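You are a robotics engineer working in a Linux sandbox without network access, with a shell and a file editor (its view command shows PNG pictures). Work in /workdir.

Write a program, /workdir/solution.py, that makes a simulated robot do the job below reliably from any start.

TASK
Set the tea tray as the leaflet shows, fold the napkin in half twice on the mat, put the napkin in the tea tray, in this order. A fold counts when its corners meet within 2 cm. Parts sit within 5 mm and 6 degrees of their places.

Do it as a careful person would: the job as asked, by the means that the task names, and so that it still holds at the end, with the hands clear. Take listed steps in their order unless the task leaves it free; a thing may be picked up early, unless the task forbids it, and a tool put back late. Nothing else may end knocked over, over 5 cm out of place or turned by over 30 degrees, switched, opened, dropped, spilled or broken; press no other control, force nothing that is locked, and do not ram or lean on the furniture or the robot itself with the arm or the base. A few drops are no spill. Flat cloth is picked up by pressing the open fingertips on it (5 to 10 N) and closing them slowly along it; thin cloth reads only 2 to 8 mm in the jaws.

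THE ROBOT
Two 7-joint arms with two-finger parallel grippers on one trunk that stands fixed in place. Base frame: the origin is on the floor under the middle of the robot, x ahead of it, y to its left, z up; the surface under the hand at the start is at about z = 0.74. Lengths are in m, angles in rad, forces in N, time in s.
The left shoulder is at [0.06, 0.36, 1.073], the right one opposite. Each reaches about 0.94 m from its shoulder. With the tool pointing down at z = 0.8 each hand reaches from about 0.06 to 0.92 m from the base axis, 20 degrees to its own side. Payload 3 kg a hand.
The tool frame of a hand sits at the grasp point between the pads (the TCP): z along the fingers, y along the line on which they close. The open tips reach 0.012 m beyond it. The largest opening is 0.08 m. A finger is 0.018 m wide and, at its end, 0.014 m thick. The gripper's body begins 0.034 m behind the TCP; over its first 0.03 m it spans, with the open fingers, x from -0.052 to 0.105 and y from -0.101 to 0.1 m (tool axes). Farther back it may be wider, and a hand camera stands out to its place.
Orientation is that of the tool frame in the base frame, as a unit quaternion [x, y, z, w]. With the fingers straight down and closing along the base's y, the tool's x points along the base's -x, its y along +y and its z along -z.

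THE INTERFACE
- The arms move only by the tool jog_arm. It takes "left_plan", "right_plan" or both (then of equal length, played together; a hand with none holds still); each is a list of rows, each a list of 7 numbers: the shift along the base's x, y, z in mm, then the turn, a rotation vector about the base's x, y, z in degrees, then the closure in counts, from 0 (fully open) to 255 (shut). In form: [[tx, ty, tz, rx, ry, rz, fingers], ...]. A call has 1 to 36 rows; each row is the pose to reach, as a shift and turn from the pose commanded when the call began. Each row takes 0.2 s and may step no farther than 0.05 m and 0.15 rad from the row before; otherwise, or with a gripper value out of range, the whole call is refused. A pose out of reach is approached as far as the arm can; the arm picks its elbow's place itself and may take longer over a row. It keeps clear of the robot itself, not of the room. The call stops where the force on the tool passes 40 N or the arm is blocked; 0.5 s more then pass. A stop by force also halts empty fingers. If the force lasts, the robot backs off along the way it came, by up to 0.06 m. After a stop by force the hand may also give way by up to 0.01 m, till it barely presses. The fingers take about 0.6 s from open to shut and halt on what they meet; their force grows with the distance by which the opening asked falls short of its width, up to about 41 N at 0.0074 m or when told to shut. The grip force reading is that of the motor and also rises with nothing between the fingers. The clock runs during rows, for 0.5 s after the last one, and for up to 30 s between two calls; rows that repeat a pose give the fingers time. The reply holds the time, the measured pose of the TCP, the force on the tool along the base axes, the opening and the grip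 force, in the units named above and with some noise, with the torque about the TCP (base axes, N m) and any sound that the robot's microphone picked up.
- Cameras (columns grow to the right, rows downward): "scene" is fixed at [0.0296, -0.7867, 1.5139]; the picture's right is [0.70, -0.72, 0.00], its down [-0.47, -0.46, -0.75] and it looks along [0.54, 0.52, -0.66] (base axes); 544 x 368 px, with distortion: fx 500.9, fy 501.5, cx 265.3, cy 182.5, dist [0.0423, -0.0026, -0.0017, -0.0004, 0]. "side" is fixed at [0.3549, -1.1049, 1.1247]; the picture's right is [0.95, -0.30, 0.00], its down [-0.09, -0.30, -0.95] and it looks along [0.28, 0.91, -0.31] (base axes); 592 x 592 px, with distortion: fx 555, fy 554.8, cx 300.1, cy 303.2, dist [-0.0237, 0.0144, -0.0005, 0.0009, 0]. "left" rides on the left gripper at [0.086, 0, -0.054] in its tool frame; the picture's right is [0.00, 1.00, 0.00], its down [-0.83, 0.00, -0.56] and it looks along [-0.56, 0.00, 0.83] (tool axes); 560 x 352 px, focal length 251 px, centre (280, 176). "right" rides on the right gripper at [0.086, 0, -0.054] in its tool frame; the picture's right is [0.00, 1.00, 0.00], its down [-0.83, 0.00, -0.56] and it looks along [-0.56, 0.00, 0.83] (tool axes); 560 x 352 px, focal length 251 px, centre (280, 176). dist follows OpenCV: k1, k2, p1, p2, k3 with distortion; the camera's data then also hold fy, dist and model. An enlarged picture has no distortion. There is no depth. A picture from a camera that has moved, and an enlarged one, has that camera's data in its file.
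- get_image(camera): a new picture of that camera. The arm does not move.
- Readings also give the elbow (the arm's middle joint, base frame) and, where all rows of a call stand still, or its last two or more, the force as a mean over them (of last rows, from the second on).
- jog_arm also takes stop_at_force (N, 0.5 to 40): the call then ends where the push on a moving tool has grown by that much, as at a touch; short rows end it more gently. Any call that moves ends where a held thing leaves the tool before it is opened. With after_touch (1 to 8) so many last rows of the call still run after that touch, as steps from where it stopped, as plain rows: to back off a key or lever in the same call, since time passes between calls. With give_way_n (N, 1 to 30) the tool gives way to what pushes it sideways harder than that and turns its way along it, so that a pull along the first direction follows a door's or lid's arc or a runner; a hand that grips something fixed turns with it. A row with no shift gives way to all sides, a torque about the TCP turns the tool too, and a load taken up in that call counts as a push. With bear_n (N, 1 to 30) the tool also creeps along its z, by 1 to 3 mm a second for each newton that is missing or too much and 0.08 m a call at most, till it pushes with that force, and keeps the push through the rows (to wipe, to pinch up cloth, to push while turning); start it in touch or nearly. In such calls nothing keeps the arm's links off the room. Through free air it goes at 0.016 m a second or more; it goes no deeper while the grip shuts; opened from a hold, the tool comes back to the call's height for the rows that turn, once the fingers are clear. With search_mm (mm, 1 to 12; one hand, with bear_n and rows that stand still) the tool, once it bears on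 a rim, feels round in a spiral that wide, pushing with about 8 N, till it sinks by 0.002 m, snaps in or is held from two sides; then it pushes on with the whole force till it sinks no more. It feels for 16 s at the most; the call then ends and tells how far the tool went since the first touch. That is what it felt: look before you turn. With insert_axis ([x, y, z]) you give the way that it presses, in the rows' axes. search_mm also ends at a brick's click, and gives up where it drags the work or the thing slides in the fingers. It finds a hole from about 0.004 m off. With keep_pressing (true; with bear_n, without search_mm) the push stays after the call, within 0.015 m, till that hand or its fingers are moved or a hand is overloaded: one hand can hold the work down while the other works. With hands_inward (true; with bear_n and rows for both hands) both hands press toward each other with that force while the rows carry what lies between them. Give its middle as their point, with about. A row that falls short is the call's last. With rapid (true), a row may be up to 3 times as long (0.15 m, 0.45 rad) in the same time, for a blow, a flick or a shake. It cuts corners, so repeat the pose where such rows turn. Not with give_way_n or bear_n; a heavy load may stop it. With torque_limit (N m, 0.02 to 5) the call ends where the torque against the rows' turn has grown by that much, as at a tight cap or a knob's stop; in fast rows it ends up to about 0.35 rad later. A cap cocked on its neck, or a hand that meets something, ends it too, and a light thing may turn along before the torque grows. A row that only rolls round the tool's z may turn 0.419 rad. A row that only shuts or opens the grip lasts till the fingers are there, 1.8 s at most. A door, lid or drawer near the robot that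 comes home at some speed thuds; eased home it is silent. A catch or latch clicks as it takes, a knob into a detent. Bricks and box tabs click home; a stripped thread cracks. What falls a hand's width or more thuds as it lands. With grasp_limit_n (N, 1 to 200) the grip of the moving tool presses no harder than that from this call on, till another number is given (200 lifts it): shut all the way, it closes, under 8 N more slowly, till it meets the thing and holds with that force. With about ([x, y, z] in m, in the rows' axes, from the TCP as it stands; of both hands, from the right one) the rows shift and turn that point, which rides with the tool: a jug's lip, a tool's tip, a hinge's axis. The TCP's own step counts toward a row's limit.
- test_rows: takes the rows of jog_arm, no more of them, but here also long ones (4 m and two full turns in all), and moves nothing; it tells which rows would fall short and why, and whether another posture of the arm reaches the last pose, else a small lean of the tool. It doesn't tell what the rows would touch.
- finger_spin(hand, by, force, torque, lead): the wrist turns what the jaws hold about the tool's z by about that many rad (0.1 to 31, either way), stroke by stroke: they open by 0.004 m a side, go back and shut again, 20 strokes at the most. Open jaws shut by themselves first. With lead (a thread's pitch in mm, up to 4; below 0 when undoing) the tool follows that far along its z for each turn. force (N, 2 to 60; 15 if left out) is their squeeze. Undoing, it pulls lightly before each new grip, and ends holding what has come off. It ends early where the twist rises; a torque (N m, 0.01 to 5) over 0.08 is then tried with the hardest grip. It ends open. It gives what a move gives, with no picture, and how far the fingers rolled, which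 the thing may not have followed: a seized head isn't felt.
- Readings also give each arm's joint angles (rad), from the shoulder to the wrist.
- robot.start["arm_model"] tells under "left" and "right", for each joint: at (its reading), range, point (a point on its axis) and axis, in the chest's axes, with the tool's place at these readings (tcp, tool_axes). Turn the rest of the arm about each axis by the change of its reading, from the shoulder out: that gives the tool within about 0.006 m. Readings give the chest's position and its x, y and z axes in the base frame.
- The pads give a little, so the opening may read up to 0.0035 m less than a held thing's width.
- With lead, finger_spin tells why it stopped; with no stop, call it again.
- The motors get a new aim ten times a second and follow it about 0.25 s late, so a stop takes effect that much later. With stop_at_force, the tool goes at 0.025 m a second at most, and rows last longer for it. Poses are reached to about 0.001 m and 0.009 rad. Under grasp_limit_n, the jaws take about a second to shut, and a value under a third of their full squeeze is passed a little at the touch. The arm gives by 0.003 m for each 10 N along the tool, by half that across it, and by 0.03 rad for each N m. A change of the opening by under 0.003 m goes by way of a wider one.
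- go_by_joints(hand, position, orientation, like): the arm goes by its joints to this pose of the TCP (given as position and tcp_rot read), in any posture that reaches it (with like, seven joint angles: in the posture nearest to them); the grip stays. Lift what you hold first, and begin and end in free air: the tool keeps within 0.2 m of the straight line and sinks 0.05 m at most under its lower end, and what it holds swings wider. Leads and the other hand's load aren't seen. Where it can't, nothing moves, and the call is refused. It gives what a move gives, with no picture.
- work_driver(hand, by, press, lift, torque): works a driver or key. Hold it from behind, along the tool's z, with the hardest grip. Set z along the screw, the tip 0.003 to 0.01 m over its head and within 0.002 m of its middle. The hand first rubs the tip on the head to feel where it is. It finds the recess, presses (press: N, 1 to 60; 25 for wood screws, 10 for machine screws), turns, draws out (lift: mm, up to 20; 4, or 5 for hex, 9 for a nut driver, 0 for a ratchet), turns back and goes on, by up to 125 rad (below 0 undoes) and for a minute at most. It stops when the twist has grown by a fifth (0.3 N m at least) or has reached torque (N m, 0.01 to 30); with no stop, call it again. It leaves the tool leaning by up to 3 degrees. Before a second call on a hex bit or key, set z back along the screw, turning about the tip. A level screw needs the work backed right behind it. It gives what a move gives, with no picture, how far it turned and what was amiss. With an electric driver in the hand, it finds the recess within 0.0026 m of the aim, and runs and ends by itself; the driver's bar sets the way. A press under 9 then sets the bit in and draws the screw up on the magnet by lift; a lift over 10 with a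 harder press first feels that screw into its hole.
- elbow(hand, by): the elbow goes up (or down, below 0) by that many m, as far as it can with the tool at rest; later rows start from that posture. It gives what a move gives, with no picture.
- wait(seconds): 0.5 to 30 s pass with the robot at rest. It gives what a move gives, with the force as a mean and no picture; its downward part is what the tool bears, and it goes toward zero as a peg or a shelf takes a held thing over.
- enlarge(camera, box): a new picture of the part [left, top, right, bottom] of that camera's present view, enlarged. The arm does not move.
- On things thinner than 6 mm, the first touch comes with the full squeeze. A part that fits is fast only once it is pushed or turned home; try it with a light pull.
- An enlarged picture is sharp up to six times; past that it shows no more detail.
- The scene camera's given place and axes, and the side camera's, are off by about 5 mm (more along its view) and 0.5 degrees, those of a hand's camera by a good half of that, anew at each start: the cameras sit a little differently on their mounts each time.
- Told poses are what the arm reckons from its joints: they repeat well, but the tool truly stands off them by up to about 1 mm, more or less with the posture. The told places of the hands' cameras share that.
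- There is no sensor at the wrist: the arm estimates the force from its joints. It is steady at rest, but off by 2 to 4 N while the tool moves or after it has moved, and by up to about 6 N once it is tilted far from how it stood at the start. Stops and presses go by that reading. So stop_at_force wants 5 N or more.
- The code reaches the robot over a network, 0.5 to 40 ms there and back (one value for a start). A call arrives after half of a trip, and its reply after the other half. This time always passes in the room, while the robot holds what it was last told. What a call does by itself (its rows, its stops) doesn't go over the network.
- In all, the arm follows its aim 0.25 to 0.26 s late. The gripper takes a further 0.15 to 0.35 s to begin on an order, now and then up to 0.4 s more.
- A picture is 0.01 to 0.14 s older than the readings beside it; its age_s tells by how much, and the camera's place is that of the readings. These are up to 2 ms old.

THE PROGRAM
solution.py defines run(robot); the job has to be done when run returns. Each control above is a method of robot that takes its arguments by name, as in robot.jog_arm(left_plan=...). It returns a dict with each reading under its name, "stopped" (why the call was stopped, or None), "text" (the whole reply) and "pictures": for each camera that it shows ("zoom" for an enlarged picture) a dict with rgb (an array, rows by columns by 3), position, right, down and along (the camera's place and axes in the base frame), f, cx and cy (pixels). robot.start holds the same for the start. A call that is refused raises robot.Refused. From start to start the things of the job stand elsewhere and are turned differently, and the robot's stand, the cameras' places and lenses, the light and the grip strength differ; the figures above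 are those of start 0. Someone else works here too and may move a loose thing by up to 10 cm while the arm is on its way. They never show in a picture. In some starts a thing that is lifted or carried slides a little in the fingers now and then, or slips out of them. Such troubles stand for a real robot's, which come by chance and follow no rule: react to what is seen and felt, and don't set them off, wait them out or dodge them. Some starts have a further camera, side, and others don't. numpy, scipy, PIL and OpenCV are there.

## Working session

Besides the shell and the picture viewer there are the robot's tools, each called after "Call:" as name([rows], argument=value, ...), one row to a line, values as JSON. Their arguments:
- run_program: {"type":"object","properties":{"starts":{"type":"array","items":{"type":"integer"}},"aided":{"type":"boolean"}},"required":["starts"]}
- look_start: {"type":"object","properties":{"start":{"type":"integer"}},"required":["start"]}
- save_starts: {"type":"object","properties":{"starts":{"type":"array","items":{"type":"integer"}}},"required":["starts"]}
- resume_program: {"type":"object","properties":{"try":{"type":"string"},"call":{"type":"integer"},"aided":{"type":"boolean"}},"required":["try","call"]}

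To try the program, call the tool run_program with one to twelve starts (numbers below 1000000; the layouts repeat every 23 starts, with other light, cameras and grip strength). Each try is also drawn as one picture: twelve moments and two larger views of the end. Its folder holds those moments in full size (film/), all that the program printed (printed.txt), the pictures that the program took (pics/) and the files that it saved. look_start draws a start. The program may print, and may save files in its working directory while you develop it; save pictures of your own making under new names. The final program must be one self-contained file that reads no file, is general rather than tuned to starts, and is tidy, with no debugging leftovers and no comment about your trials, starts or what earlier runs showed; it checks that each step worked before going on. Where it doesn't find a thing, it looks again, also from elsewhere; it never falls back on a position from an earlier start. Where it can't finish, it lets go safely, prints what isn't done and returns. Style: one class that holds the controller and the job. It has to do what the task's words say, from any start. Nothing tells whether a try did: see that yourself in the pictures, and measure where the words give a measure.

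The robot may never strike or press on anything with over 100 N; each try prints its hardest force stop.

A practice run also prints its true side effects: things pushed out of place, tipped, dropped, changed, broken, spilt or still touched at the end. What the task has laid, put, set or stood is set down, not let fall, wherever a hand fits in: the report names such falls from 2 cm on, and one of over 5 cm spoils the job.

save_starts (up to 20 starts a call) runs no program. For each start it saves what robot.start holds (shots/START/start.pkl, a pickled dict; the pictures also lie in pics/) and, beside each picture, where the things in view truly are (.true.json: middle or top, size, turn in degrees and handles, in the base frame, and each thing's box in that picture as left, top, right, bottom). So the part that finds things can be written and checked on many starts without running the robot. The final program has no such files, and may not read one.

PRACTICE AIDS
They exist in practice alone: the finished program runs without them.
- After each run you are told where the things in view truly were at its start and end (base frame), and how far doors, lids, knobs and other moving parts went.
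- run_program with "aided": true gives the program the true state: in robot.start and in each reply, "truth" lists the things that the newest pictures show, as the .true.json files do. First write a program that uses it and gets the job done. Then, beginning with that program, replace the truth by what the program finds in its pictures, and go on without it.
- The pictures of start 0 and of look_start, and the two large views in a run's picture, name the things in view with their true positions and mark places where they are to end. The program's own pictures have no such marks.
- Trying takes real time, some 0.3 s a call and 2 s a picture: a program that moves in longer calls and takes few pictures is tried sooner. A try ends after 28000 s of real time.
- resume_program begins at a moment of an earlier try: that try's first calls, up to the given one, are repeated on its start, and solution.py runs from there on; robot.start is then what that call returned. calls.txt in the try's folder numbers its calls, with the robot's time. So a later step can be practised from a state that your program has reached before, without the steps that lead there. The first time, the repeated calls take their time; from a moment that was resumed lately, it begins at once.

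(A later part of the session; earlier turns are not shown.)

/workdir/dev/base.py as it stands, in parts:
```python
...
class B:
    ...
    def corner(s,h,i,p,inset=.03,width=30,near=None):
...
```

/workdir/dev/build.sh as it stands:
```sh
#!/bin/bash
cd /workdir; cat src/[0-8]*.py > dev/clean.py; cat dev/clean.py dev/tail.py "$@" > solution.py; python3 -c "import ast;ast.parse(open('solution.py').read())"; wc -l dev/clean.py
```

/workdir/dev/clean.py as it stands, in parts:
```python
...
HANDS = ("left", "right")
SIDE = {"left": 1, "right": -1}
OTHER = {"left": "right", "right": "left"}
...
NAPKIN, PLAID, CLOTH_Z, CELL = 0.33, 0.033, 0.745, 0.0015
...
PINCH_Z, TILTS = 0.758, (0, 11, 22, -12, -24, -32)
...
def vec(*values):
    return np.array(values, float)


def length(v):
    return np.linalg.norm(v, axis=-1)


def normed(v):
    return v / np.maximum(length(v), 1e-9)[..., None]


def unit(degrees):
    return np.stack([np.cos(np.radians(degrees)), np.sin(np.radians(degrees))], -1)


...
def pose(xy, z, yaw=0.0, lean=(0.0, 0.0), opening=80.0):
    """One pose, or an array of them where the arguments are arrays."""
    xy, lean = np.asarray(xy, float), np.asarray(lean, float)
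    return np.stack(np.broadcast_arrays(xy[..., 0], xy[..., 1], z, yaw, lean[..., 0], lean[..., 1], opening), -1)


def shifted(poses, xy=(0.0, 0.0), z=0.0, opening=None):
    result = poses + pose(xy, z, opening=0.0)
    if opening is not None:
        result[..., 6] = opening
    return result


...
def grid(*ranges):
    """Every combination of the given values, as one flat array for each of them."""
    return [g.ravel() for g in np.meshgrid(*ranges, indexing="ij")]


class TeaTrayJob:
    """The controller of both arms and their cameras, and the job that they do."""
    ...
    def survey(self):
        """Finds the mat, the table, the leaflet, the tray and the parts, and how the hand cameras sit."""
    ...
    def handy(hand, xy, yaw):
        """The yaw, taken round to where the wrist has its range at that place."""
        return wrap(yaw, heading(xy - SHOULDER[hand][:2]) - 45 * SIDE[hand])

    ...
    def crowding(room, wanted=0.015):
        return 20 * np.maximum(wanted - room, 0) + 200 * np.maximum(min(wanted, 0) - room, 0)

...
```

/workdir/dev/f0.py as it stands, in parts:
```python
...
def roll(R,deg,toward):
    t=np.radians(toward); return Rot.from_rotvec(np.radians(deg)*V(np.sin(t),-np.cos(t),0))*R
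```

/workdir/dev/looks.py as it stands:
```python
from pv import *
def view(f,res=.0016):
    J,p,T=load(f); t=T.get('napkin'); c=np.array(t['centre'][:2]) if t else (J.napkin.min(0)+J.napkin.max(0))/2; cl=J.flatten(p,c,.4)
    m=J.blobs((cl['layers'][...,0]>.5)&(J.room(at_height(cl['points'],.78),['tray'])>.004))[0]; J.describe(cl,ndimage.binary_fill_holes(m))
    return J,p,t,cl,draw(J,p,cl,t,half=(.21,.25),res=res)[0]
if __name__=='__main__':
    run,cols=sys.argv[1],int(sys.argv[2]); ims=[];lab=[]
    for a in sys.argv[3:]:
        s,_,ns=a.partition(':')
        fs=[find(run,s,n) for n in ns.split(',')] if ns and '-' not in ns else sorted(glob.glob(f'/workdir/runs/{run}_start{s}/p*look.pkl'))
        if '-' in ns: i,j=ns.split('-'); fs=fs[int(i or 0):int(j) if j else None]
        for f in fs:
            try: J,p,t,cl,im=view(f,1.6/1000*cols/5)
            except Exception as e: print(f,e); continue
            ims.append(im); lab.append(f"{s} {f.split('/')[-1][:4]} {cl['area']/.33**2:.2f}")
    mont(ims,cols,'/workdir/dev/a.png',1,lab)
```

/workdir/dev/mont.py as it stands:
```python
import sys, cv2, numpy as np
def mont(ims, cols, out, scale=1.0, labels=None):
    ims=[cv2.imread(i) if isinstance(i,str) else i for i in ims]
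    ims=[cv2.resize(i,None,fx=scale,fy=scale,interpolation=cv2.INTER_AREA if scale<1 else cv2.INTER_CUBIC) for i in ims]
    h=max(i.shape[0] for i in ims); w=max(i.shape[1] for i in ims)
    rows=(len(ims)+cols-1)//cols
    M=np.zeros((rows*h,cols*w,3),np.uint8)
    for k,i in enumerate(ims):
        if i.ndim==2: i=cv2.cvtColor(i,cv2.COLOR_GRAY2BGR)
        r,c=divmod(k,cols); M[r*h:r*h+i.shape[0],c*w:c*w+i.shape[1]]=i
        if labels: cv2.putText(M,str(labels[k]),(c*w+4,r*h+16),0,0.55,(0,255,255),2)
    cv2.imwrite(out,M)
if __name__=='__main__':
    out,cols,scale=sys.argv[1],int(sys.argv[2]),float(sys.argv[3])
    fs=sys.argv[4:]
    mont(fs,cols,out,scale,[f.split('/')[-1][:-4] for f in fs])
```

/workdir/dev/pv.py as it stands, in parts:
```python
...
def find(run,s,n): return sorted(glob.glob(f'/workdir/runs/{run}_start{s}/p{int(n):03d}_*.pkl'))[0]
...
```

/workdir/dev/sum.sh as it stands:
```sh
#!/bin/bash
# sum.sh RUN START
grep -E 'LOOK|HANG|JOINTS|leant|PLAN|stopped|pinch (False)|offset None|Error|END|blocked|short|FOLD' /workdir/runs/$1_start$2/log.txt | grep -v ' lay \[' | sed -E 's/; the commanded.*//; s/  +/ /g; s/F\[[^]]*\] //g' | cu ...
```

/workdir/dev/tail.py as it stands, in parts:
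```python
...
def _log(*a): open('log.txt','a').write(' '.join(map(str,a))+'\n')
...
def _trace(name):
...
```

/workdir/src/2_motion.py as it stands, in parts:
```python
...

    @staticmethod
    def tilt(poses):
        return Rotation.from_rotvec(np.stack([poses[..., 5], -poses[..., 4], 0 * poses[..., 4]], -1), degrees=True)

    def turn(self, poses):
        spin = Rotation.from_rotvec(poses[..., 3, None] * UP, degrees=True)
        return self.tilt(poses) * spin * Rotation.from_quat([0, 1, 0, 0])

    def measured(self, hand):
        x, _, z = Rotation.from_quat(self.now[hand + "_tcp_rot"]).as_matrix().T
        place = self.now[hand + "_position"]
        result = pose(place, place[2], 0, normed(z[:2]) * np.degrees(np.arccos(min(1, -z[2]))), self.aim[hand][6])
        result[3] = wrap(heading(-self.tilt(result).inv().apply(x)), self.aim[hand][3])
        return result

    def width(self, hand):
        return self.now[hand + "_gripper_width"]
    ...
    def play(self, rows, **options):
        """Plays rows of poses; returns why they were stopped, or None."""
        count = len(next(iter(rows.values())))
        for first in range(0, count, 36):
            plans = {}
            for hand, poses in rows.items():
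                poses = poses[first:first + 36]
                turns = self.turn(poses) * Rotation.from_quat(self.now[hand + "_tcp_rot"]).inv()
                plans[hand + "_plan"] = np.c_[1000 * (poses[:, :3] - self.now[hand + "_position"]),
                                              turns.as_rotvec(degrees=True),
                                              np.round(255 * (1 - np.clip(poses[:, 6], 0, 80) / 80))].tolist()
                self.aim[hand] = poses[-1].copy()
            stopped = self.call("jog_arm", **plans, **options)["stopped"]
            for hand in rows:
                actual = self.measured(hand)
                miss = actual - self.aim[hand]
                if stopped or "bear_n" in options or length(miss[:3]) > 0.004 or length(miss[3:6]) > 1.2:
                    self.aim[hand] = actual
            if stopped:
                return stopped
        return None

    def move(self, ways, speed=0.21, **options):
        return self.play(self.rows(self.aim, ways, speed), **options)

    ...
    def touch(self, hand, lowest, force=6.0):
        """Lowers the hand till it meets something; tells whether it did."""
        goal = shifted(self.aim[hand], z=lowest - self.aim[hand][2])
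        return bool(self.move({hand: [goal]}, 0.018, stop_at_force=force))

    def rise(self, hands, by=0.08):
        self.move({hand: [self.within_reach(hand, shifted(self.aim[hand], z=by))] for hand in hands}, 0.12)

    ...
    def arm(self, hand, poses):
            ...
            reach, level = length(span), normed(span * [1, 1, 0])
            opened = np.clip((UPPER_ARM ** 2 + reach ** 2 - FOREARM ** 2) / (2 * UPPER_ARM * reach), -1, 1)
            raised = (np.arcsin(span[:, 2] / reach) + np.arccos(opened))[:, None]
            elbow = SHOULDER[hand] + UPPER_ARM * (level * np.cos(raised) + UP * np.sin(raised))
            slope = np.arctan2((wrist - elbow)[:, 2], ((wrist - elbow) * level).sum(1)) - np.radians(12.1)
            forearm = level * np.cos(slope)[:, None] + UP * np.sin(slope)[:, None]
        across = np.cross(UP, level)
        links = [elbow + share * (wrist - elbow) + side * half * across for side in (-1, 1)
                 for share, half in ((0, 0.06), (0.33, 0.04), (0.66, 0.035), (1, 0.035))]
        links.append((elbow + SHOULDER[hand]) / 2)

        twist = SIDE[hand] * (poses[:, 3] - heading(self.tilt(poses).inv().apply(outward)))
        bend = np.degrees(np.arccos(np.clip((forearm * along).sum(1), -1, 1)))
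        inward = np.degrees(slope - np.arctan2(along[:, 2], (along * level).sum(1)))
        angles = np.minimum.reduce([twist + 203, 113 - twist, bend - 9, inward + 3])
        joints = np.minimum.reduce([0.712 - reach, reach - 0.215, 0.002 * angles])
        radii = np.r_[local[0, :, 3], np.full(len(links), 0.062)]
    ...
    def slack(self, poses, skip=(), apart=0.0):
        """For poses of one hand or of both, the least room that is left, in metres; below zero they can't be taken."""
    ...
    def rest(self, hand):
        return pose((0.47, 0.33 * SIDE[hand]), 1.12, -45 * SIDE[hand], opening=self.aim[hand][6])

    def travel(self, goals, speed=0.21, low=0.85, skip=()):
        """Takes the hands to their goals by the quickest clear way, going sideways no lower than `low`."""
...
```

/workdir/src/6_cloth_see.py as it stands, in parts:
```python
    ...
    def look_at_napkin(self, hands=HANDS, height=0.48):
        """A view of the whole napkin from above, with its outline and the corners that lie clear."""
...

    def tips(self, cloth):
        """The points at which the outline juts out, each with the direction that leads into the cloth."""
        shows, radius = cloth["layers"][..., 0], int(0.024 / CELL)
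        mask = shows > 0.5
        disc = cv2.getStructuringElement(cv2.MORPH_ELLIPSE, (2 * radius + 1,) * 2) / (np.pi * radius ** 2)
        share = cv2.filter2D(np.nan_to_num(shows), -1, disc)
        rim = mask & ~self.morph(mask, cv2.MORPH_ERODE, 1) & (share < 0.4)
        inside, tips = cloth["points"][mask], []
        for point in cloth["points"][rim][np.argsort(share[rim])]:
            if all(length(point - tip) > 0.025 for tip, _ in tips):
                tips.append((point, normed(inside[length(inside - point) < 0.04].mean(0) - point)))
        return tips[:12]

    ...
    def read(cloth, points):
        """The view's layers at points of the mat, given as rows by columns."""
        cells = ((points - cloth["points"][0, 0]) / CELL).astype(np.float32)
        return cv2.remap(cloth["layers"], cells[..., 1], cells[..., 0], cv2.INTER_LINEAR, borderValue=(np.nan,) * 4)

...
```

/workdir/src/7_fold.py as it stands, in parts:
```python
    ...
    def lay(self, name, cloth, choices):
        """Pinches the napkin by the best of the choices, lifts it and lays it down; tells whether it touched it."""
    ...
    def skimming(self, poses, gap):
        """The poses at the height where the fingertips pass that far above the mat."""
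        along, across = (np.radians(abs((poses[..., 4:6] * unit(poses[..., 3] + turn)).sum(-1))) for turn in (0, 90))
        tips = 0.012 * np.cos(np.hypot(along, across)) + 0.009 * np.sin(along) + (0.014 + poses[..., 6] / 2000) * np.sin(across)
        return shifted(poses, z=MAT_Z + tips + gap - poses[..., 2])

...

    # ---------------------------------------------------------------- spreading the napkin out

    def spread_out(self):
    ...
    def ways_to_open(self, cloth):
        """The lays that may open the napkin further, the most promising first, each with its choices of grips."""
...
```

```bash
cd /workdir; for s in 9 15 16 0 3 2 10 12; do echo "== $s"; dev/sum.sh 052 $s 130 | grep -E 'HANG|LOOK|leant|Err|left the' | sed -E 's/z \[[^]]*\]//'; done
```

```text
== 9
 19.7 #15 LOOK p9 area 0.30 0.97RR[4, 3]
 55.0 #26 LOOK p11 area 0.42 0.93RW[5, 5] 0.90WW[1, 2]
 HANG a  sides [0.288, 0.319, 0.316, 0.282] [2.1, 2.6]
 HANG V  sides [0.288, 0.318, 0.317, 0.285] [2.2, 2.6]
 HANG Hslow  sides [0.287, 0.319, 0.314, 0.282] [2.1, 2.7]
 HANG Vslow  sides [0.288, 0.32, 0.314, 0.282] [1.9, 2.7]
 HANG Hfast  sides [0.289, 0.319, 0.313, 0.282] [1.9, 2.7]
 112.0 #55 LOOK p14 area 0.90 0.93WR[9, 9] 0.89RW[9, 4] 0.70RR[2, 9] 0.65WW[9, 9]
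 HANG a  sides [0.32, 0.278, 0.242, 0.277] [1.8, 1.9]
 HANG Hfast  sides [0.317, 0.284, 0.237, 0.29] [1.8, 2.1]
 HANG V  sides [0.315, 0.283, 0.229, 0.27] [1.8, 1.9]
 HANG Hslow  sides [0.319, 0.281, 0.242, 0.304] [1.8, 2.1]
 HANG Vslow  sides [0.314, 0.282, 0.233, 0.291] [1.8, 2.1]
 158.9 #84 LOOK p17 area 0.83 0.98WW[8, 8] 0.94RW[2, 1]
 HANG a  sides [0.275, 0.25, 0.231, 0.291] [2.2, 1.9]
 HANG Vslow  sides [0.277, 0.277, 0.225, 0.289] [2.6, 1.9]
 HANG Hfast  sides [0.275, 0.276, 0.223, 0.284] [2.7, 1.9]
 HANG V  sides [0.276, 0.288, 0.222, 0.285] [2.7, 1.9]
 HANG Hslow  sides [0.276, 0.278, 0.222, 0.283] [2.6, 1.9]
 224.5 #114 LOOK p20 area 0.82 0.93WW[9, 5] 0.90WR[8, 9] 0.78RW[1, 1] 0.60RW[0, 8]
== 15
 18.7 #15 LOOK p9 area 0.30 0.95RR[3, 1] 0.78WW[1, 1] 0.76RW[1, 1]
 HANG a  sides [0.195, 0.302, 0.228, 0.136] [2.5, 2.3]
 . l[0.3588, 0.1656, 1.1391] w0.0025 g36.0 r[0.3599, -0.0777, 1.1421] w0.0023 g40.2 the left forearm leant on something, up to 34 
 . l[0.3598, 0.1679, 1.0813] w0.0025 g36.5 r[0.3611, -0.0785, 1.0797] w0.0023 g41.3 the left forearm leant on something, up to 11 
 HANG Vslow  sides [0.185, 0.305, 0.23, 0.129] [2.5, 2.3]
 HANG Hfast  sides [0.171, 0.303, 0.247, 0.106] [2.5, 2.3]
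 . l[0.3607, 0.166, 1.1597] w0.0025 g36.8 r[0.3599, -0.0767, 1.1606] w0.0023 g41.3 the left forearm leant on something, up to 42 N
 . l[0.3587, 0.1674, 1.0791] w0.0025 g37.0 r[0.3624, -0.0799, 1.0803] w0.0023 g41.3 the left forearm leant on something, up to 9 N
 HANG V  sides [0.176, 0.303, 0.247, 0.107] [2.5, 2.3]
 HANG Hslow  sides [0.207, 0.307, 0.248, 0.118] [2.5, 2.3]
 82.7 #52 LOOK p12 area 0.59 0.96WR[7, 7]
 HANG a  sides [0.327, 0.281, 0.251, 0.232] [1.7, 2.5]
 HANG Hslow  sides [0.326, 0.281, 0.253, 0.223] [1.7, 2.5]
 HANG Vslow  sides [0.326, 0.282, 0.251, 0.232] [1.7, 2.5]
 HANG Hfast  sides [0.327, 0.279, 0.253, 0.236] [1.9, 2.5]
 HANG V  sides [0.325, 0.279, 0.255, 0.219] [1.9, 2.5]
 . l[0.4699, 0.3145, 1.1713] w0.046 g0.1 r[0.558, 0.0434, 1.1083] w0.0785 g0.1 the left forearm leant on something, up to 19 N / s
 142.7 #82 LOOK p15 area 0.83 0.97WW[9, 8] 0.92WR[8, 9]
 . l[0.7222, 0.1658, 0.8526] w0.046 g0.1 r[0.7098, -0.0642, 0.8524] w0.0464 g0.0 the left forearm leant on something, up to 10 N
 . l[0.3879, 0.1674, 1.0798] w0.0017 g41.1 r[0.3852, -0.0766, 1.0787] w0.0025 g39.0 the left forearm leant on something, up to 61 
 . l[0.3941, 0.1677, 1.08] w0.0017 g40.9 r[0.395, -0.0774, 1.0802] w0.0025 g38.9 the left forearm leant on something, up to 14 N
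 . l[0.4858, 0.3191, 1.1771] w0.0456 g0.1 r[0.5874, 0.0279, 1.1216] w0.079 g0.0 the left forearm leant on something, up to 40 N / 
 186.0 #98 LOOK p18 area 0.48 0.96WR[6, 4] 0.73WW[1, 7]
 . l[0.5927, 0.1432, 0.8533] w0.0456 g0.0 r[0.4709, -0.3304, 1.1192] w0.079 g0.0 the left forearm leant on something, up to 5 N
 222.8 #109 LOOK p20 area 0.55 0.98RW[5, 4] 0.67WR[1, 2] 0.61WW[1, 5]
== 16
 20.7 #15 LOOK p9 area 0.30 0.95RW[2, 1] 0.90RR[4, 2]
 HANG a  sides [0.262, 0.201, 0.284, 0.299] [2.2, 1.8]
 HANG Vslow  sides [0.274, 0.202, 0.281, 0.299] [2.2, 1.8]
 HANG Hfast  sides [0.278, 0.217, 0.29, 0.304] [2.2, 1.8]
 HANG V  sides [0.282, 0.206, 0.288, 0.3] [2.2, 1.8]
 HANG Hslow  sides [0.29, 0.212, 0.299, 0.301] [2.2, 1.8]
 80.3 #44 LOOK p12 area 0.92 0.98WW[9, 9] 0.93WR[9, 9] 0.78RR[8, 9] 0.68RW[9, 1] 0.66RW[1, 8]
 HANG a  sides [0.29, 0.297, 0.324, 0.242] [2.0, 1.5]
 HANG Hslow  sides [0.285, 0.297, 0.326, 0.244] [2.0, 1.5]
 HANG Vslow  sides [0.29, 0.297, 0.326, 0.244] [2.0, 1.5]
 HANG Hfast  sides [0.285, 0.296, 0.324, 0.244] [2.0, 1.8]
 HANG V  sides [0.284, 0.296, 0.326, 0.245] [2.0, 1.8]
 149.2 #77 LOOK p15 area 0.74 0.96RR[3, 2] 0.91RW[5, 8] 0.68WW[1, 1]
 HANG a  sides [0.277, 0.25, 0.294, 0.223] [2.0, 2.0]
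 HANG V  sides [0.261, 0.255, 0.295, 0.222] [2.0, 2.0]
 HANG Hslow  sides [0.274, 0.257, 0.295, 0.223] [2.0, 2.0]
 HANG Vslow  sides [0.24, 0.257, 0.293, 0.223] [2.0, 2.0]
 HANG Hfast  sides [0.225, 0.256, 0.297, 0.217] [2.0, 2.0]
== 0
 20.2 #15 LOOK p9 area 0.25 0.94RW[2, 5] 0.59WW[1, 1]
 53.6 #26 LOOK p11 area 0.43 0.88RW[5, 2]
 101.8 #45 LOOK p15 area 0.46 0.98WW[8, 9] 0.57RW[6, 1]
 HANG a  sides [0.289, 0.201, 0.257, 0.302] [2.2, 2.2]
 HANG V  sides [0.286, 0.221, 0.254, 0.306] [2.2, 2.2]
 HANG Hslow  sides [0.287, 0.234, 0.251, 0.315] [2.2, 2.2]
 HANG Vslow  sides [0.286, 0.229, 0.252, 0.313] [2.2, 2.2]
 HANG Hfast  sides [0.287, 0.197, 0.255, 0.307] [2.2, 2.2]
 175.2 #80 LOOK p19 area 0.19
 215.4 #92 LOOK p21 area 0.28
== 3
 19.2 #15 LOOK p9 area 0.25 0.98RW[2, 5]
 59.1 #27 LOOK p11 area 0.44 0.93WR[4, 3] 0.67RW[1, 4]
 102.5 #45 LOOK p14 area 0.48 0.75WR[9, 9]
 HANG a  sides [0.237, 0.287, 0.284, 0.251] [2.2, 2.2]
 HANG Hfast  sides [0.238, 0.287, 0.286, 0.279] [2.2, 2.2]
 HANG V  sides [0.237, 0.287, 0.284, 0.258] [2.2, 2.2]
 HANG Hslow  sides [0.236, 0.283, 0.286, 0.257] [2.2, 2.2]
 HANG Vslow  sides [0.237, 0.284, 0.285, 0.262] [2.2, 2.2]
 152.5 #74 LOOK p17 area 0.82 0.80WW[1, 3] 0.72RR[1, 8]
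 . l[0.3635, 0.2565, 1.0735] w0.0019 g21.9 r[0.358, 0.0048, 1.0782] w0.0019 g21.9 the left forearm leant on something, up to 32 N 
 . l[0.3626, 0.2553, 1.0786] w0.0019 g22.2 r[0.3584, 0.006, 1.08] w0.0019 g21.8 the left forearm leant on something, up to 29 N
 . l[0.6036, 0.2677, 0.789] w0.0019 g21.8 r[0.592, 0.0131, 0.7889] w0.0019 g22.2 the left forearm leant on something, up to 30 N
 209.4 #94 LOOK p20 area 0.43 0.71RW[9, 1]
== 2
 18.9 #15 LOOK p9 area 0.29 0.84RR[3, 1]
 61.4 #26 LOOK p11 area 0.33 0.80RW[2, 4] 0.58WR[1, 1] 0.58WW[1, 1]
 HANG a  sides [0.275, 0.186, 0.277, 0.191] [3.5, 2.0]
 HANG V  sides [0.279, 0.18, 0.273, 0.188] [3.5, 2.0]
 HANG Hslow  sides [0.281, 0.181, 0.283, 0.188] [3.5, 2.0]
 HANG Vslow  sides [0.279, 0.184, 0.284, 0.188] [3.5, 2.0]
 HANG Hfast  sides [0.287, 0.178, 0.286, 0.19] [3.5, 2.0]
 129.1 #60 LOOK p14 area 0.69 0.98WW[9, 7] 0.85WR[6, 9] 0.68WW[7, 1]
 HANG a  sides [0.278, 0.297, 0.33, 0.277] [2.3, 2.0]
 HANG Hfast  sides [0.277, 0.295, 0.331, 0.281] [2.3, 2.0]
 HANG V  sides [0.278, 0.296, 0.332, 0.282] [2.3, 2.0]
 HANG Hslow  sides [0.271, 0.302, 0.321, 0.286] [2.3, 2.0]
 HANG Vslow  sides [0.28, 0.298, 0.331, 0.283] [2.3, 2.0]
 186.6 #93 LOOK p17 area 0.88 0.95WW[8, 9] 0.94RW[9, 9] 0.90RR[9, 7]
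 HANG a  sides [0.295, 0.246, 0.28, 0.242] [2.0, 2.0]
 HANG Vslow  sides [0.302, 0.247, 0.279, 0.242] [2.0, 2.0]
 HANG Hfast  sides [0.299, 0.247, 0.275, 0.243] [2.0, 2.0]
 HANG V  sides [0.297, 0.247, 0.276, 0.243] [2.0, 2.0]
 HANG Hslow  sides [0.298, 0.248, 0.279, 0.243] [2.0, 2.0]
 250.6 #126 LOOK p20 area 0.81 0.75RR[5, 2] 0.72WW[1, 2]
== 10
 21.3 #16 LOOK p9 area 0.29 0.98RR[4, 3] 0.84RW[1, 1] 0.74WW[2, 2]
 72.4 #32 LOOK p11 area 0.45 0.93WR[3, 6]
 119.5 #48 LOOK p14 area 0.46 0.96WW[9, 6] 0.75WW[9, 1] 0.60WW[1, 1]
 HANG a  sides [0.293, 0.267, 0.307, 0.262] [1.8, 1.7]
 HANG Hfast  sides [0.289, 0.271, 0.312, 0.276] [2.0, 1.7]
 HANG V  sides [0.288, 0.268, 0.31, 0.271] [2.0, 1.7]
 HANG Hslow  sides [0.286, 0.268, 0.309, 0.272] [2.0, 1.7]
 HANG Vslow  sides [0.289, 0.268, 0.311, 0.27] [2.0, 1.7]
 178.5 #78 LOOK p17 area 0.91 0.94RR[9, 5] 0.93WW[9, 9] 0.74RW[9, 9] 0.68WW[4, 9]
 HANG a  sides [0.307, 0.301, 0.301, 0.245] [2.0, 2.0]
 HANG Vslow  sides [0.304, 0.297, 0.297, 0.237] [2.0, 2.0]
 HANG Hfast  sides [0.308, 0.302, 0.291, 0.244] [2.1, 2.1]
 HANG V  sides [0.278, 0.297, 0.29, 0.24] [2.1, 2.0]
 HANG Hslow  sides [0.298, 0.291, 0.289, 0.239] [2.2, 2.1]
 238.2 #111 LOOK p20 area 0.84 0.97WR[9, 8] 0.73RR[7, 9]
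== 12
 20.2 #15 LOOK p9 area 0.28 0.92RR[4, 4]
 50.7 #26 LOOK p11 area 0.40 0.68WW[1, 1]
 84.7 #39 LOOK p14 area 0.49 0.84WR[5, 5]
 HANG a  sides [0.281, 0.285, 0.266, 0.294] [2.3, 1.1]
 HANG Hfast  sides [0.279, 0.279, 0.293, 0.285] [2.3, 1.1]
 HANG V  sides [0.277, 0.282, 0.28, 0.29] [2.3, 1.1]
 HANG Hslow  sides [0.277, 0.281, 0.285, 0.284] [2.3, 1.1]
 HANG Vslow  sides [0.278, 0.28, 0.282, 0.289] [2.3, 1.1]
 141.5 #71 LOOK p17 area 0.83 0.96RR[9, 9] 0.90WR[9, 7] 0.66WW[4, 9] 0.63WW[9, 9]
 HANG a  sides [0.245, 0.274, 0.288, 0.297] [2.2, 1.8]
 HANG Vslow  sides [0.243, 0.277, 0.283, 0.291] [2.2, 1.8]
 HANG Hfast  sides [0.247, 0.277, 0.292, 0.292] [2.2, 1.8]
 HANG V  sides [0.243, 0.278, 0.282, 0.289] [2.2, 1.8]
 HANG Hslow  sides [0.242, 0.279, 0.282, 0.287] [2.2, 1.8]
 196.0 #101 LOOK p20 area 0.83 0.96RW[8, 9] 0.55WR[8, 8]
```

```bash
cd /workdir; grep -h -E "ELBOWS|JOINTS" runs/052_start15/log.txt runs/052_start3/log.txt | sed -E 's/ +/ /g' | head -30; python3 dev/mont.py dev/a.png 3 0.9 $(ls runs/052_start9/hang*a.png runs/052_start10/hang*a.png runs/052_start12/hang*a.png runs/052_start2/hang*a.png | head -9)
```

```text
 ELBOWS [-0.0329, 0.445, 1.374] [-0.0419, -0.34, 1.383] 0.5530000000000013
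 ELBOWS [-0.0259, 0.439, 1.3779] [-0.027, -0.3369, 1.387] 0.5530000000000013
 ELBOWS [-0.0332, 0.4442, 1.3738] [-0.0451, -0.3381, 1.3811] 0.5530000000000013
 ELBOWS [-0.026, 0.439, 1.378] [-0.0288, -0.3351, 1.386] 0.5530000000000013
 ELBOWS [0.007, 0.4321, 1.387] [0.2061, -0.239, 1.3391] 0.5530000000000013
 ELBOWS [0.2929, 0.2379, 1.266] [0.3362, -0.2941, 1.2351] 0.5530000000000013
 ELBOWS [0.0089, 0.4461, 1.3838] [-0.0111, -0.327, 1.39] 0.5530000000000013
 ELBOWS [0.0109, 0.4418, 1.3851] [-0.0008, -0.325, 1.3922] 0.5530000000000013
 ELBOWS [0.0159, 0.4309, 1.3889] [0.1931, -0.2791, 1.36] 0.5530000000000013
 ELBOWS [0.2319, 0.2481, 1.3269] [-0.003, -0.3461, 1.3929] 0.5530000000000013
 ELBOWS [-0.0569, 0.4919, 1.3481] [0.0251, -0.3061, 1.393] 0.6010000000000013
 ELBOWS [-0.0579, 0.4931, 1.347] [0.027, -0.3048, 1.3931] 0.6010000000000013
 ELBOWS [0.2659, 0.2603, 1.306] [0.3221, -0.2509, 1.2361] 0.6010000000000013
 JOINTS go_by_joints left [0.7, -0.2, -0.4, 2.2, 0.4, 1.3, 1.2] [0.1, -0.2, 0.1, 2.2, 0.5, 1.4, 1.1] None
```

View /workdir/dev/a.png

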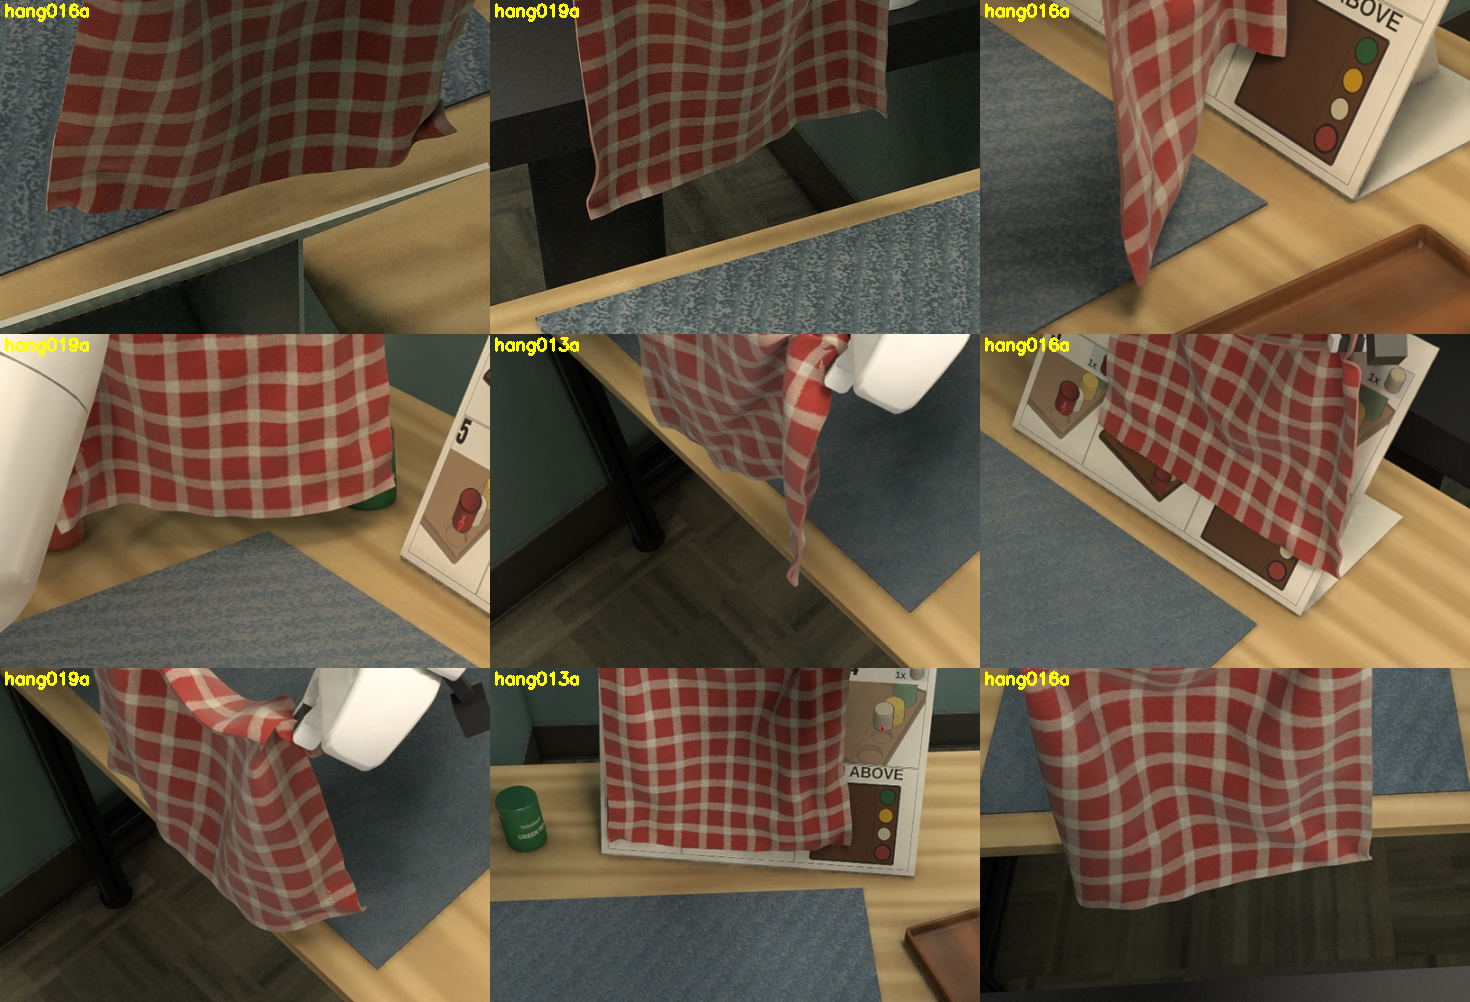

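```bash
cd /workdir; grep -h "PLAN sheet" runs/052_start{9,16,2,10,12}/log.txt | sed -E 's/ +/ /g' | cut -c1-130; cd dev; python3 looks.py 052 4 9:14,17,20 16:12,15 2:14,17,20 10:17,20 12:17,20
```

```text
 PLAN sheet cost 0.44 site [0.4351, 0.0991, 165.0919] r [ 0.668 -0.072] 114>30 t11 L12 l [0.49 0.037] 25>-60 t0 L12
 PLAN sheet cost 0.80 site [0.6507, 0.0958, 0.0919] l [0.72 0.189] -127>-135 t-12 L12 r [ 0.669 -0.082] 122>135 t0 L0
 PLAN sheet cost 1.14 site [0.4351, 0.0991, 165.0919] r [ 0.392 -0.06 ] 53>30 t-12 L12 l [0.395 0.167] -38>-60 t-12 L12
 PLAN sheet cost 0.23 site [0.5588, -0.0451, 179.8552] r [ 0.673 -0.132] 89>45 t0 L32 l [0.73 0.034] -128>-45 t0 L44
 PLAN sheet cost -0.05 site [0.7989, -0.0157, -0.1448] l [0.806 0.104] -136>-135 t-12 L12 r [ 0.826 -0.18 ] 135>135 t-12 L12
 PLAN sheet cost 0.16 site [0.5588, -0.0451, 179.8552] r [ 0.538 -0.126] 45>45 t0 L32 l [0.585 0.13 ] -83>-45 t0 L44
 PLAN sheet cost 1.38 site [0.5802, -0.0051, 179.7159] r [ 0.676 -0.163] 40>45 t0 L44 l [0.677 0.091] -72>-45 t0 L44
 PLAN sheet cost 0.45 site [0.8203, 0.0237, -0.2841] l [0.758 0.145] -117>-135 t0 L12 r [ 0.793 -0.13 ] 137>135 t0 L24
 PLAN sheet cost 0.48 site [0.5802, -0.0051, 179.7159] r [ 0.564 -0.104] 45>45 t-12 L44 l [0.581 0.177] -51>-45 t0 L44
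 NOPLAN sheet 2
 PLAN sheet cost 0.39 site [0.52, 0.0146, 180.0285] r [ 0.787 -0.129] 113>45 t0 L32 l [0.615 0.053] -0>-45 t0 L22
 PLAN sheet cost 0.50 site [0.8, 0.0148, 0.0285] l [0.801 0.15 ] -137>-135 t0 L0 r [ 0.771 -0.125] 124>135 t0 L12
 PLAN sheet cost 1.28 site [0.4238, 0.1577, 120.0135] r [0.435 0.068] -3>-15 t0 L0 l [0.615 0.268] -93>-105 t0 L12
 PLAN sheet cost 0.53 site [0.4239, -0.0675, 240.0135] r [ 0.454 -0.153] 71>105 t-12 L22 l [0.345 0.073] -22>15 t-12 L12
```

View /workdir/dev/a.png

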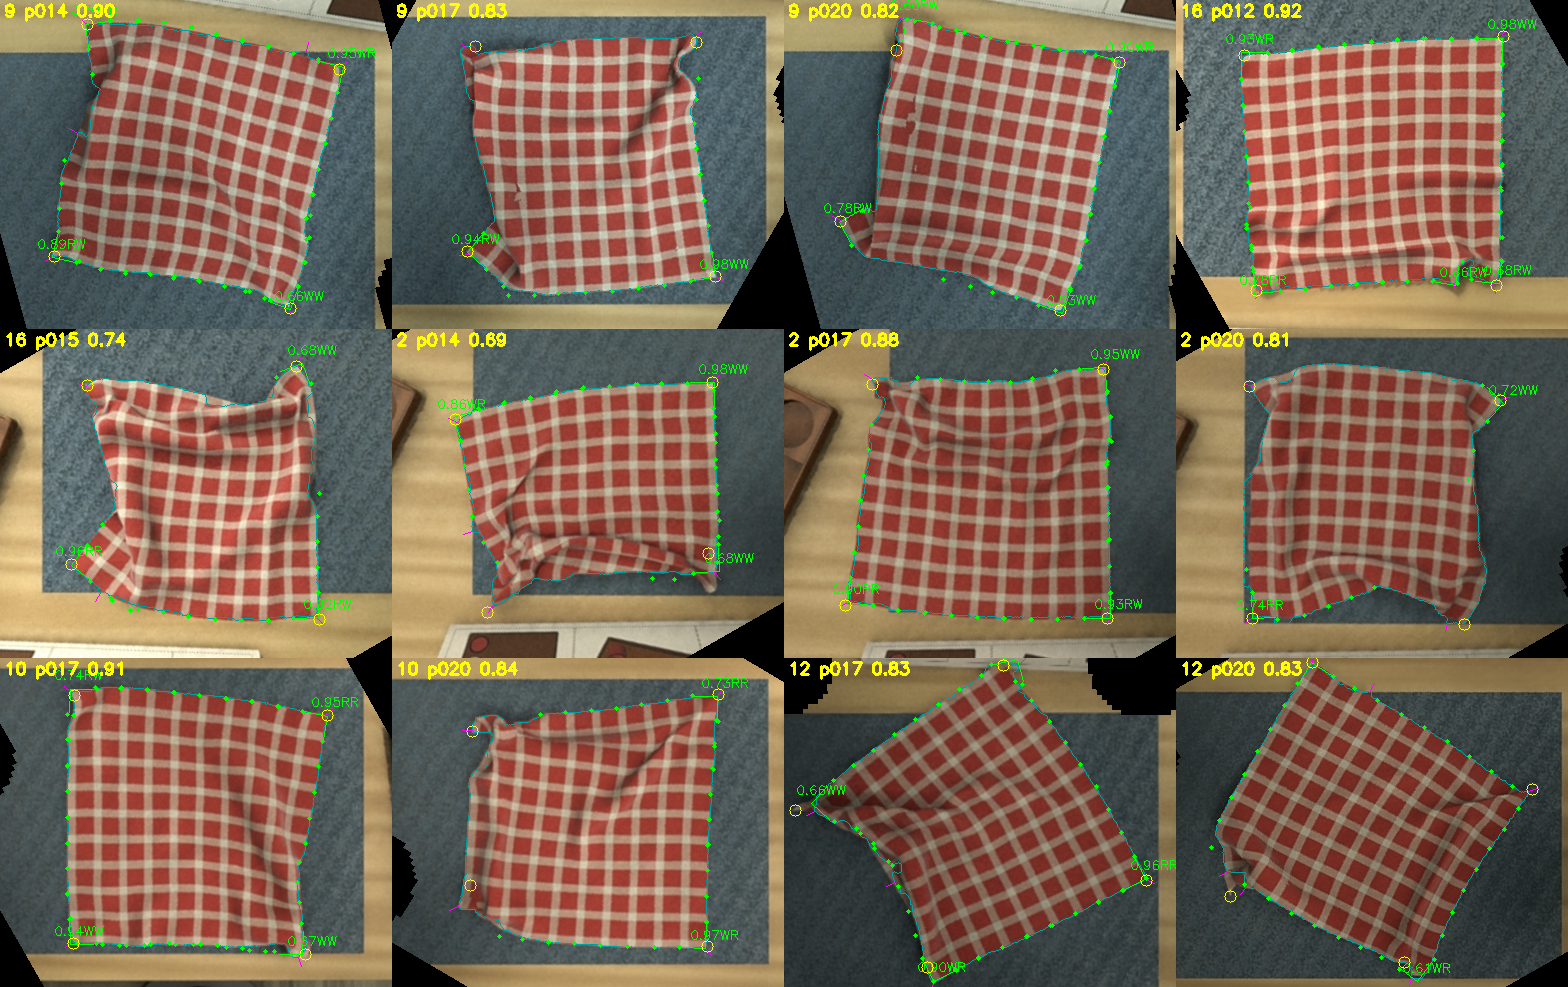

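```bash
cd /workdir; python3 - <<'E'
p='src/2_motion.py'; s=open(p).read()
s=s.replace("((0, 0.06), (0.33, 0.04), (0.66, 0.035), (1, 0.035))","((0, 0.088), (0.33, 0.06), (0.66, 0.035), (1, 0.035))")
s=s.replace('''                poses = poses[first:first + 36]
''','''                poses = poses[first:first + 36]
                step = poses[0] - self.measured(hand)
                if not options.get("rapid") and (length(step[:3]) > 0.049 or length(step[3:6]) > 8.4):
                    self.aim.update({hand: self.measured(hand) for hand in plans_for})
                    return "the arm fell short"
''').replace("for hand in plans_for","for hand in rows").replace('if not options.get("rapid") and (length(step[:3]) > 0.049 or length(step[3:6]) > 8.4):','if length(step[:3]) > 0.049 or length(step[3:6]) > 8.4:')
open(p,'w').write(s)

p='src/6_cloth_see.py'; s=open(p).read()
s=s.replace('''    def tips(self, cloth):''','''    @staticmethod
    def quad(cloth):
        """The four points of the outline that span the most, anticlockwise: place, way into the cloth and score as a corner."""
        inside = cloth["inside"]
        hull = cv2.convexHull(inside.astype(np.float32))[:, 0].astype(float)
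        cross = np.outer(hull[:, 0], hull[:, 1]) - np.outer(hull[:, 1], hull[:, 0])
        triangles = cross[:, :, None] + cross[None] + cross.T[:, None]
        i, j = np.unravel_index(np.argmax(triangles.max(2) - triangles.min(2)), cross.shape)
        result = []
        for tip in hull[[i, triangles[i, j].argmin(), j, triangles[i, j].argmax()]]:
            near = [corner for corner in cloth["corners"] if length(corner["at"] - tip) < 0.09 * (corner["score"] - 0.45)]
            inward = normed(inside[length(inside - tip) < 0.04].mean(0) - tip)
            result.append(dict(near[0], inward=normed(near[0]["edges"].sum(0))) if near else dict(at=tip, inward=inward, score=0.4))
        return result

    def tips(self, cloth):''')
open(p,'w').write(s)

p='src/7_fold.py'; s=open(p).read()
s=s.replace('''    # ---------------------------------------------------------------- spreading the napkin out
''','''    def stroke(self, lines):
        """Slides shut fingertips over the cloth along one line (from, to) or two at once; tells whether they reach."""
        yaw, tilt = grid(np.arange(0, 360, 15), (0, 11, 22, 32, -12, -24))
        options = []
        for hands in itertools.permutations(HANDS, len(lines)):
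            ways, costs = {hand: self.rest(hand) for hand in HANDS}, np.zeros((1, 1))
            for hand, (start, end) in zip(hands, lines):
                yaws = self.handy(hand, start, yaw)
                poses = pose(np.array([start, start, end])[:, None], vec(0.06, 0, 0)[:, None] + PINCH_Z, yaws, tilt[:, None] * unit(yaws), 0)
                own = self.crowding(self.slack({hand: poses}).min(0)) + 0.0002 * tilt ** 2 + 0.0005 * abs(yaws - self.rest(hand)[3])
                best = np.expand_dims(np.argsort(own)[:20], HANDS.index(OTHER[hand]))
                ways[hand], costs = poses[:, best], costs + own[best]
            ways = dict(zip(HANDS, np.broadcast_arrays(*ways.values())))
            costs = costs + self.crowding(self.slack(ways, apart=0.04 * (len(lines) == 1)).min(0))
            best = np.unravel_index(costs.argmin(), costs.shape)
            options.append((costs[best], {hand: ways[hand][(slice(None), *best)] for hand in hands}))
        cost, ways = min(options, key=lambda option: option[0])
        if cost > 1.2:
            return False
        self.travel({**{hand: self.rest(hand) for hand in HANDS}, **{hand: way[0] for hand, way in ways.items()}})
        self.move({hand: [self.skimming(way[1], 0.009)] for hand, way in ways.items()}, 0.1)
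        for hand, way in ways.items():
            self.touch(hand, self.skimming(way[1], -0.003)[2], 5)
        self.move({hand: [shifted(self.aim[hand], (way[2] - way[1])[:2])] for hand, way in ways.items()}, 0.04,
                  bear_n=5, insert_axis=[0, 0, -1])
        self.rise(list(ways), 0.06)
        return True

    # ---------------------------------------------------------------- spreading the napkin out
''')
open(p,'w').write(s)
E
cat > dev/x5.py <<'E'
_trace('stroke')
def _truth(tag):
    c=np.array(_T['napkin']['own_corners']); _log('           FOLD',tag,'sides',(1000*length(c-np.roll(c,-1,0))).round().astype(int).tolist(),'diag',(1000*length(c[:2]-c[2:])).round().astype(int).tolist(),'open',_T['napkin']['lies_open'])
def _run(s):
    s.survey()
    for i in range(6):
        cloth=s.look_at_napkin()
        if i==5 or cloth['area']>.72*NAPKIN**2: break
        any(s.lay(name,cloth,ch) for name,ch in s.ways_to_open(cloth))
    _truth('start')
    if cloth['area']<.6*NAPKIN**2: return
    last=None
    for n,kind in enumerate('SSDDSSDD'):
        q=s.quad(cloth); ds=sorted([(q[0],q[2]),(q[1],q[3])],key=lambda d:length(d[0]['at']-d[1]['at']))
        if length(ds[0][0]['at']-ds[0][1]['at'])>.457 and cloth['area']>.97*NAPKIN**2: break
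        if n%2 and abs(normed(ds[0][0]['at']-ds[0][1]['at'])@last)>.7: ds=ds[::-1]
        a,b=sorted(ds[0],key=lambda k:-k['score']); last=normed(a['at']-b['at']); short=.467-length(a['at']-b['at'])
        pa,pb=a['at']+.022*a['inward'],b['at']+.022*b['inward']
        if kind=='S': d=max(short,0)/2+.008; ok=s.stroke([(pa,pa+d*last),(pb,pb-d*last)]) or s.stroke([(pa,pa),(pb,pb-2*d*last)]) or s.stroke([(pa,pa+2*d*last),(pb,pb)])
        else:
            if short<.012: continue
            d=min(.1,2*short+.02); ok=s.stroke([(pa,pa+d*last)]) or s.stroke([(pa,pa+.6*d*last)]) or s.stroke([(pb,pb-d*last)])
        if ok: cloth=s.look_at_napkin()
        _truth(f"{kind} {ok} short {short:.3f} {a['score']:.2f} {b['score']:.2f} p{_n[0]} area {cloth['area']/NAPKIN**2:.2f}")
TeaTrayJob.run=_run
E
dev/build.sh dev/c1.py dev/x5.py; cd dev; cat > t17.py <<'E'
from pv import *
from looks import view
J,p,t,cl,im=view(find('052',9,17)); q=J.quad(cl); print([(k['at'].round(3),round(k['score'],2)) for k in q])
class Stop(Exception): pass
def tr(g,*a,**k): print(g); raise Stop
J.travel=tr
for L in ([(q[0]['at'],q[0]['at']+.01),(q[2]['at'],q[2]['at']-.01)],[(q[1]['at'],q[1]['at']+.03)]):
    try: print(J.stroke(L))
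    except Stop: pass
E
python3 t17.py
```

```text
1463 dev/clean.py
[(array([0.662, 0.237]), 0.4), (array([0.366, 0.189]), 0.4), (array([ 0.371, -0.089]), np.float64(0.98)), (array([ 0.68 , -0.063]), 0.4)]
{'left': array([  0.662,   0.237,   0.818, -45.   ,   0.   ,  -0.   ,   0.   ]), 'right': array([ 0.3712, -0.0887,  0.818 , 45.    , -8.4853, -8.4853,  0.    ])}
{'left': array([  0.47,   0.33,   1.12, -45.  ,   0.  ,   0.  ,  80.  ]), 'right': array([ 0.3665,  0.189 ,  0.818 , 45.    ,  0.    ,  0.    ,  0.    ])}
```

```bash
cd /workdir; sed -i 's/< 0.09 \* (corner\["score"\] - 0.45)/< 0.14 * (corner["score"] - 0.45)/' src/6_cloth_see.py; python3 - <<'E'
p='src/7_fold.py'; s=open(p).read()
s=s.replace('''                own = self.crowding(self.slack({hand: poses}).min(0)) + 0.0002 * tilt ** 2 + 0.0005 * abs(yaws - self.rest(hand)[3])
''','''                own = (self.crowding(self.slack({hand: poses}).min(0)) + 0.0002 * tilt ** 2
                       + 0.0005 * abs(yaws - self.rest(hand)[3]) - 0.2 * SIDE[hand] * start[1])
''')
open(p,'w').write(s)
E
dev/build.sh dev/c1.py dev/x5.py
```

```text
1464 dev/clean.py
```

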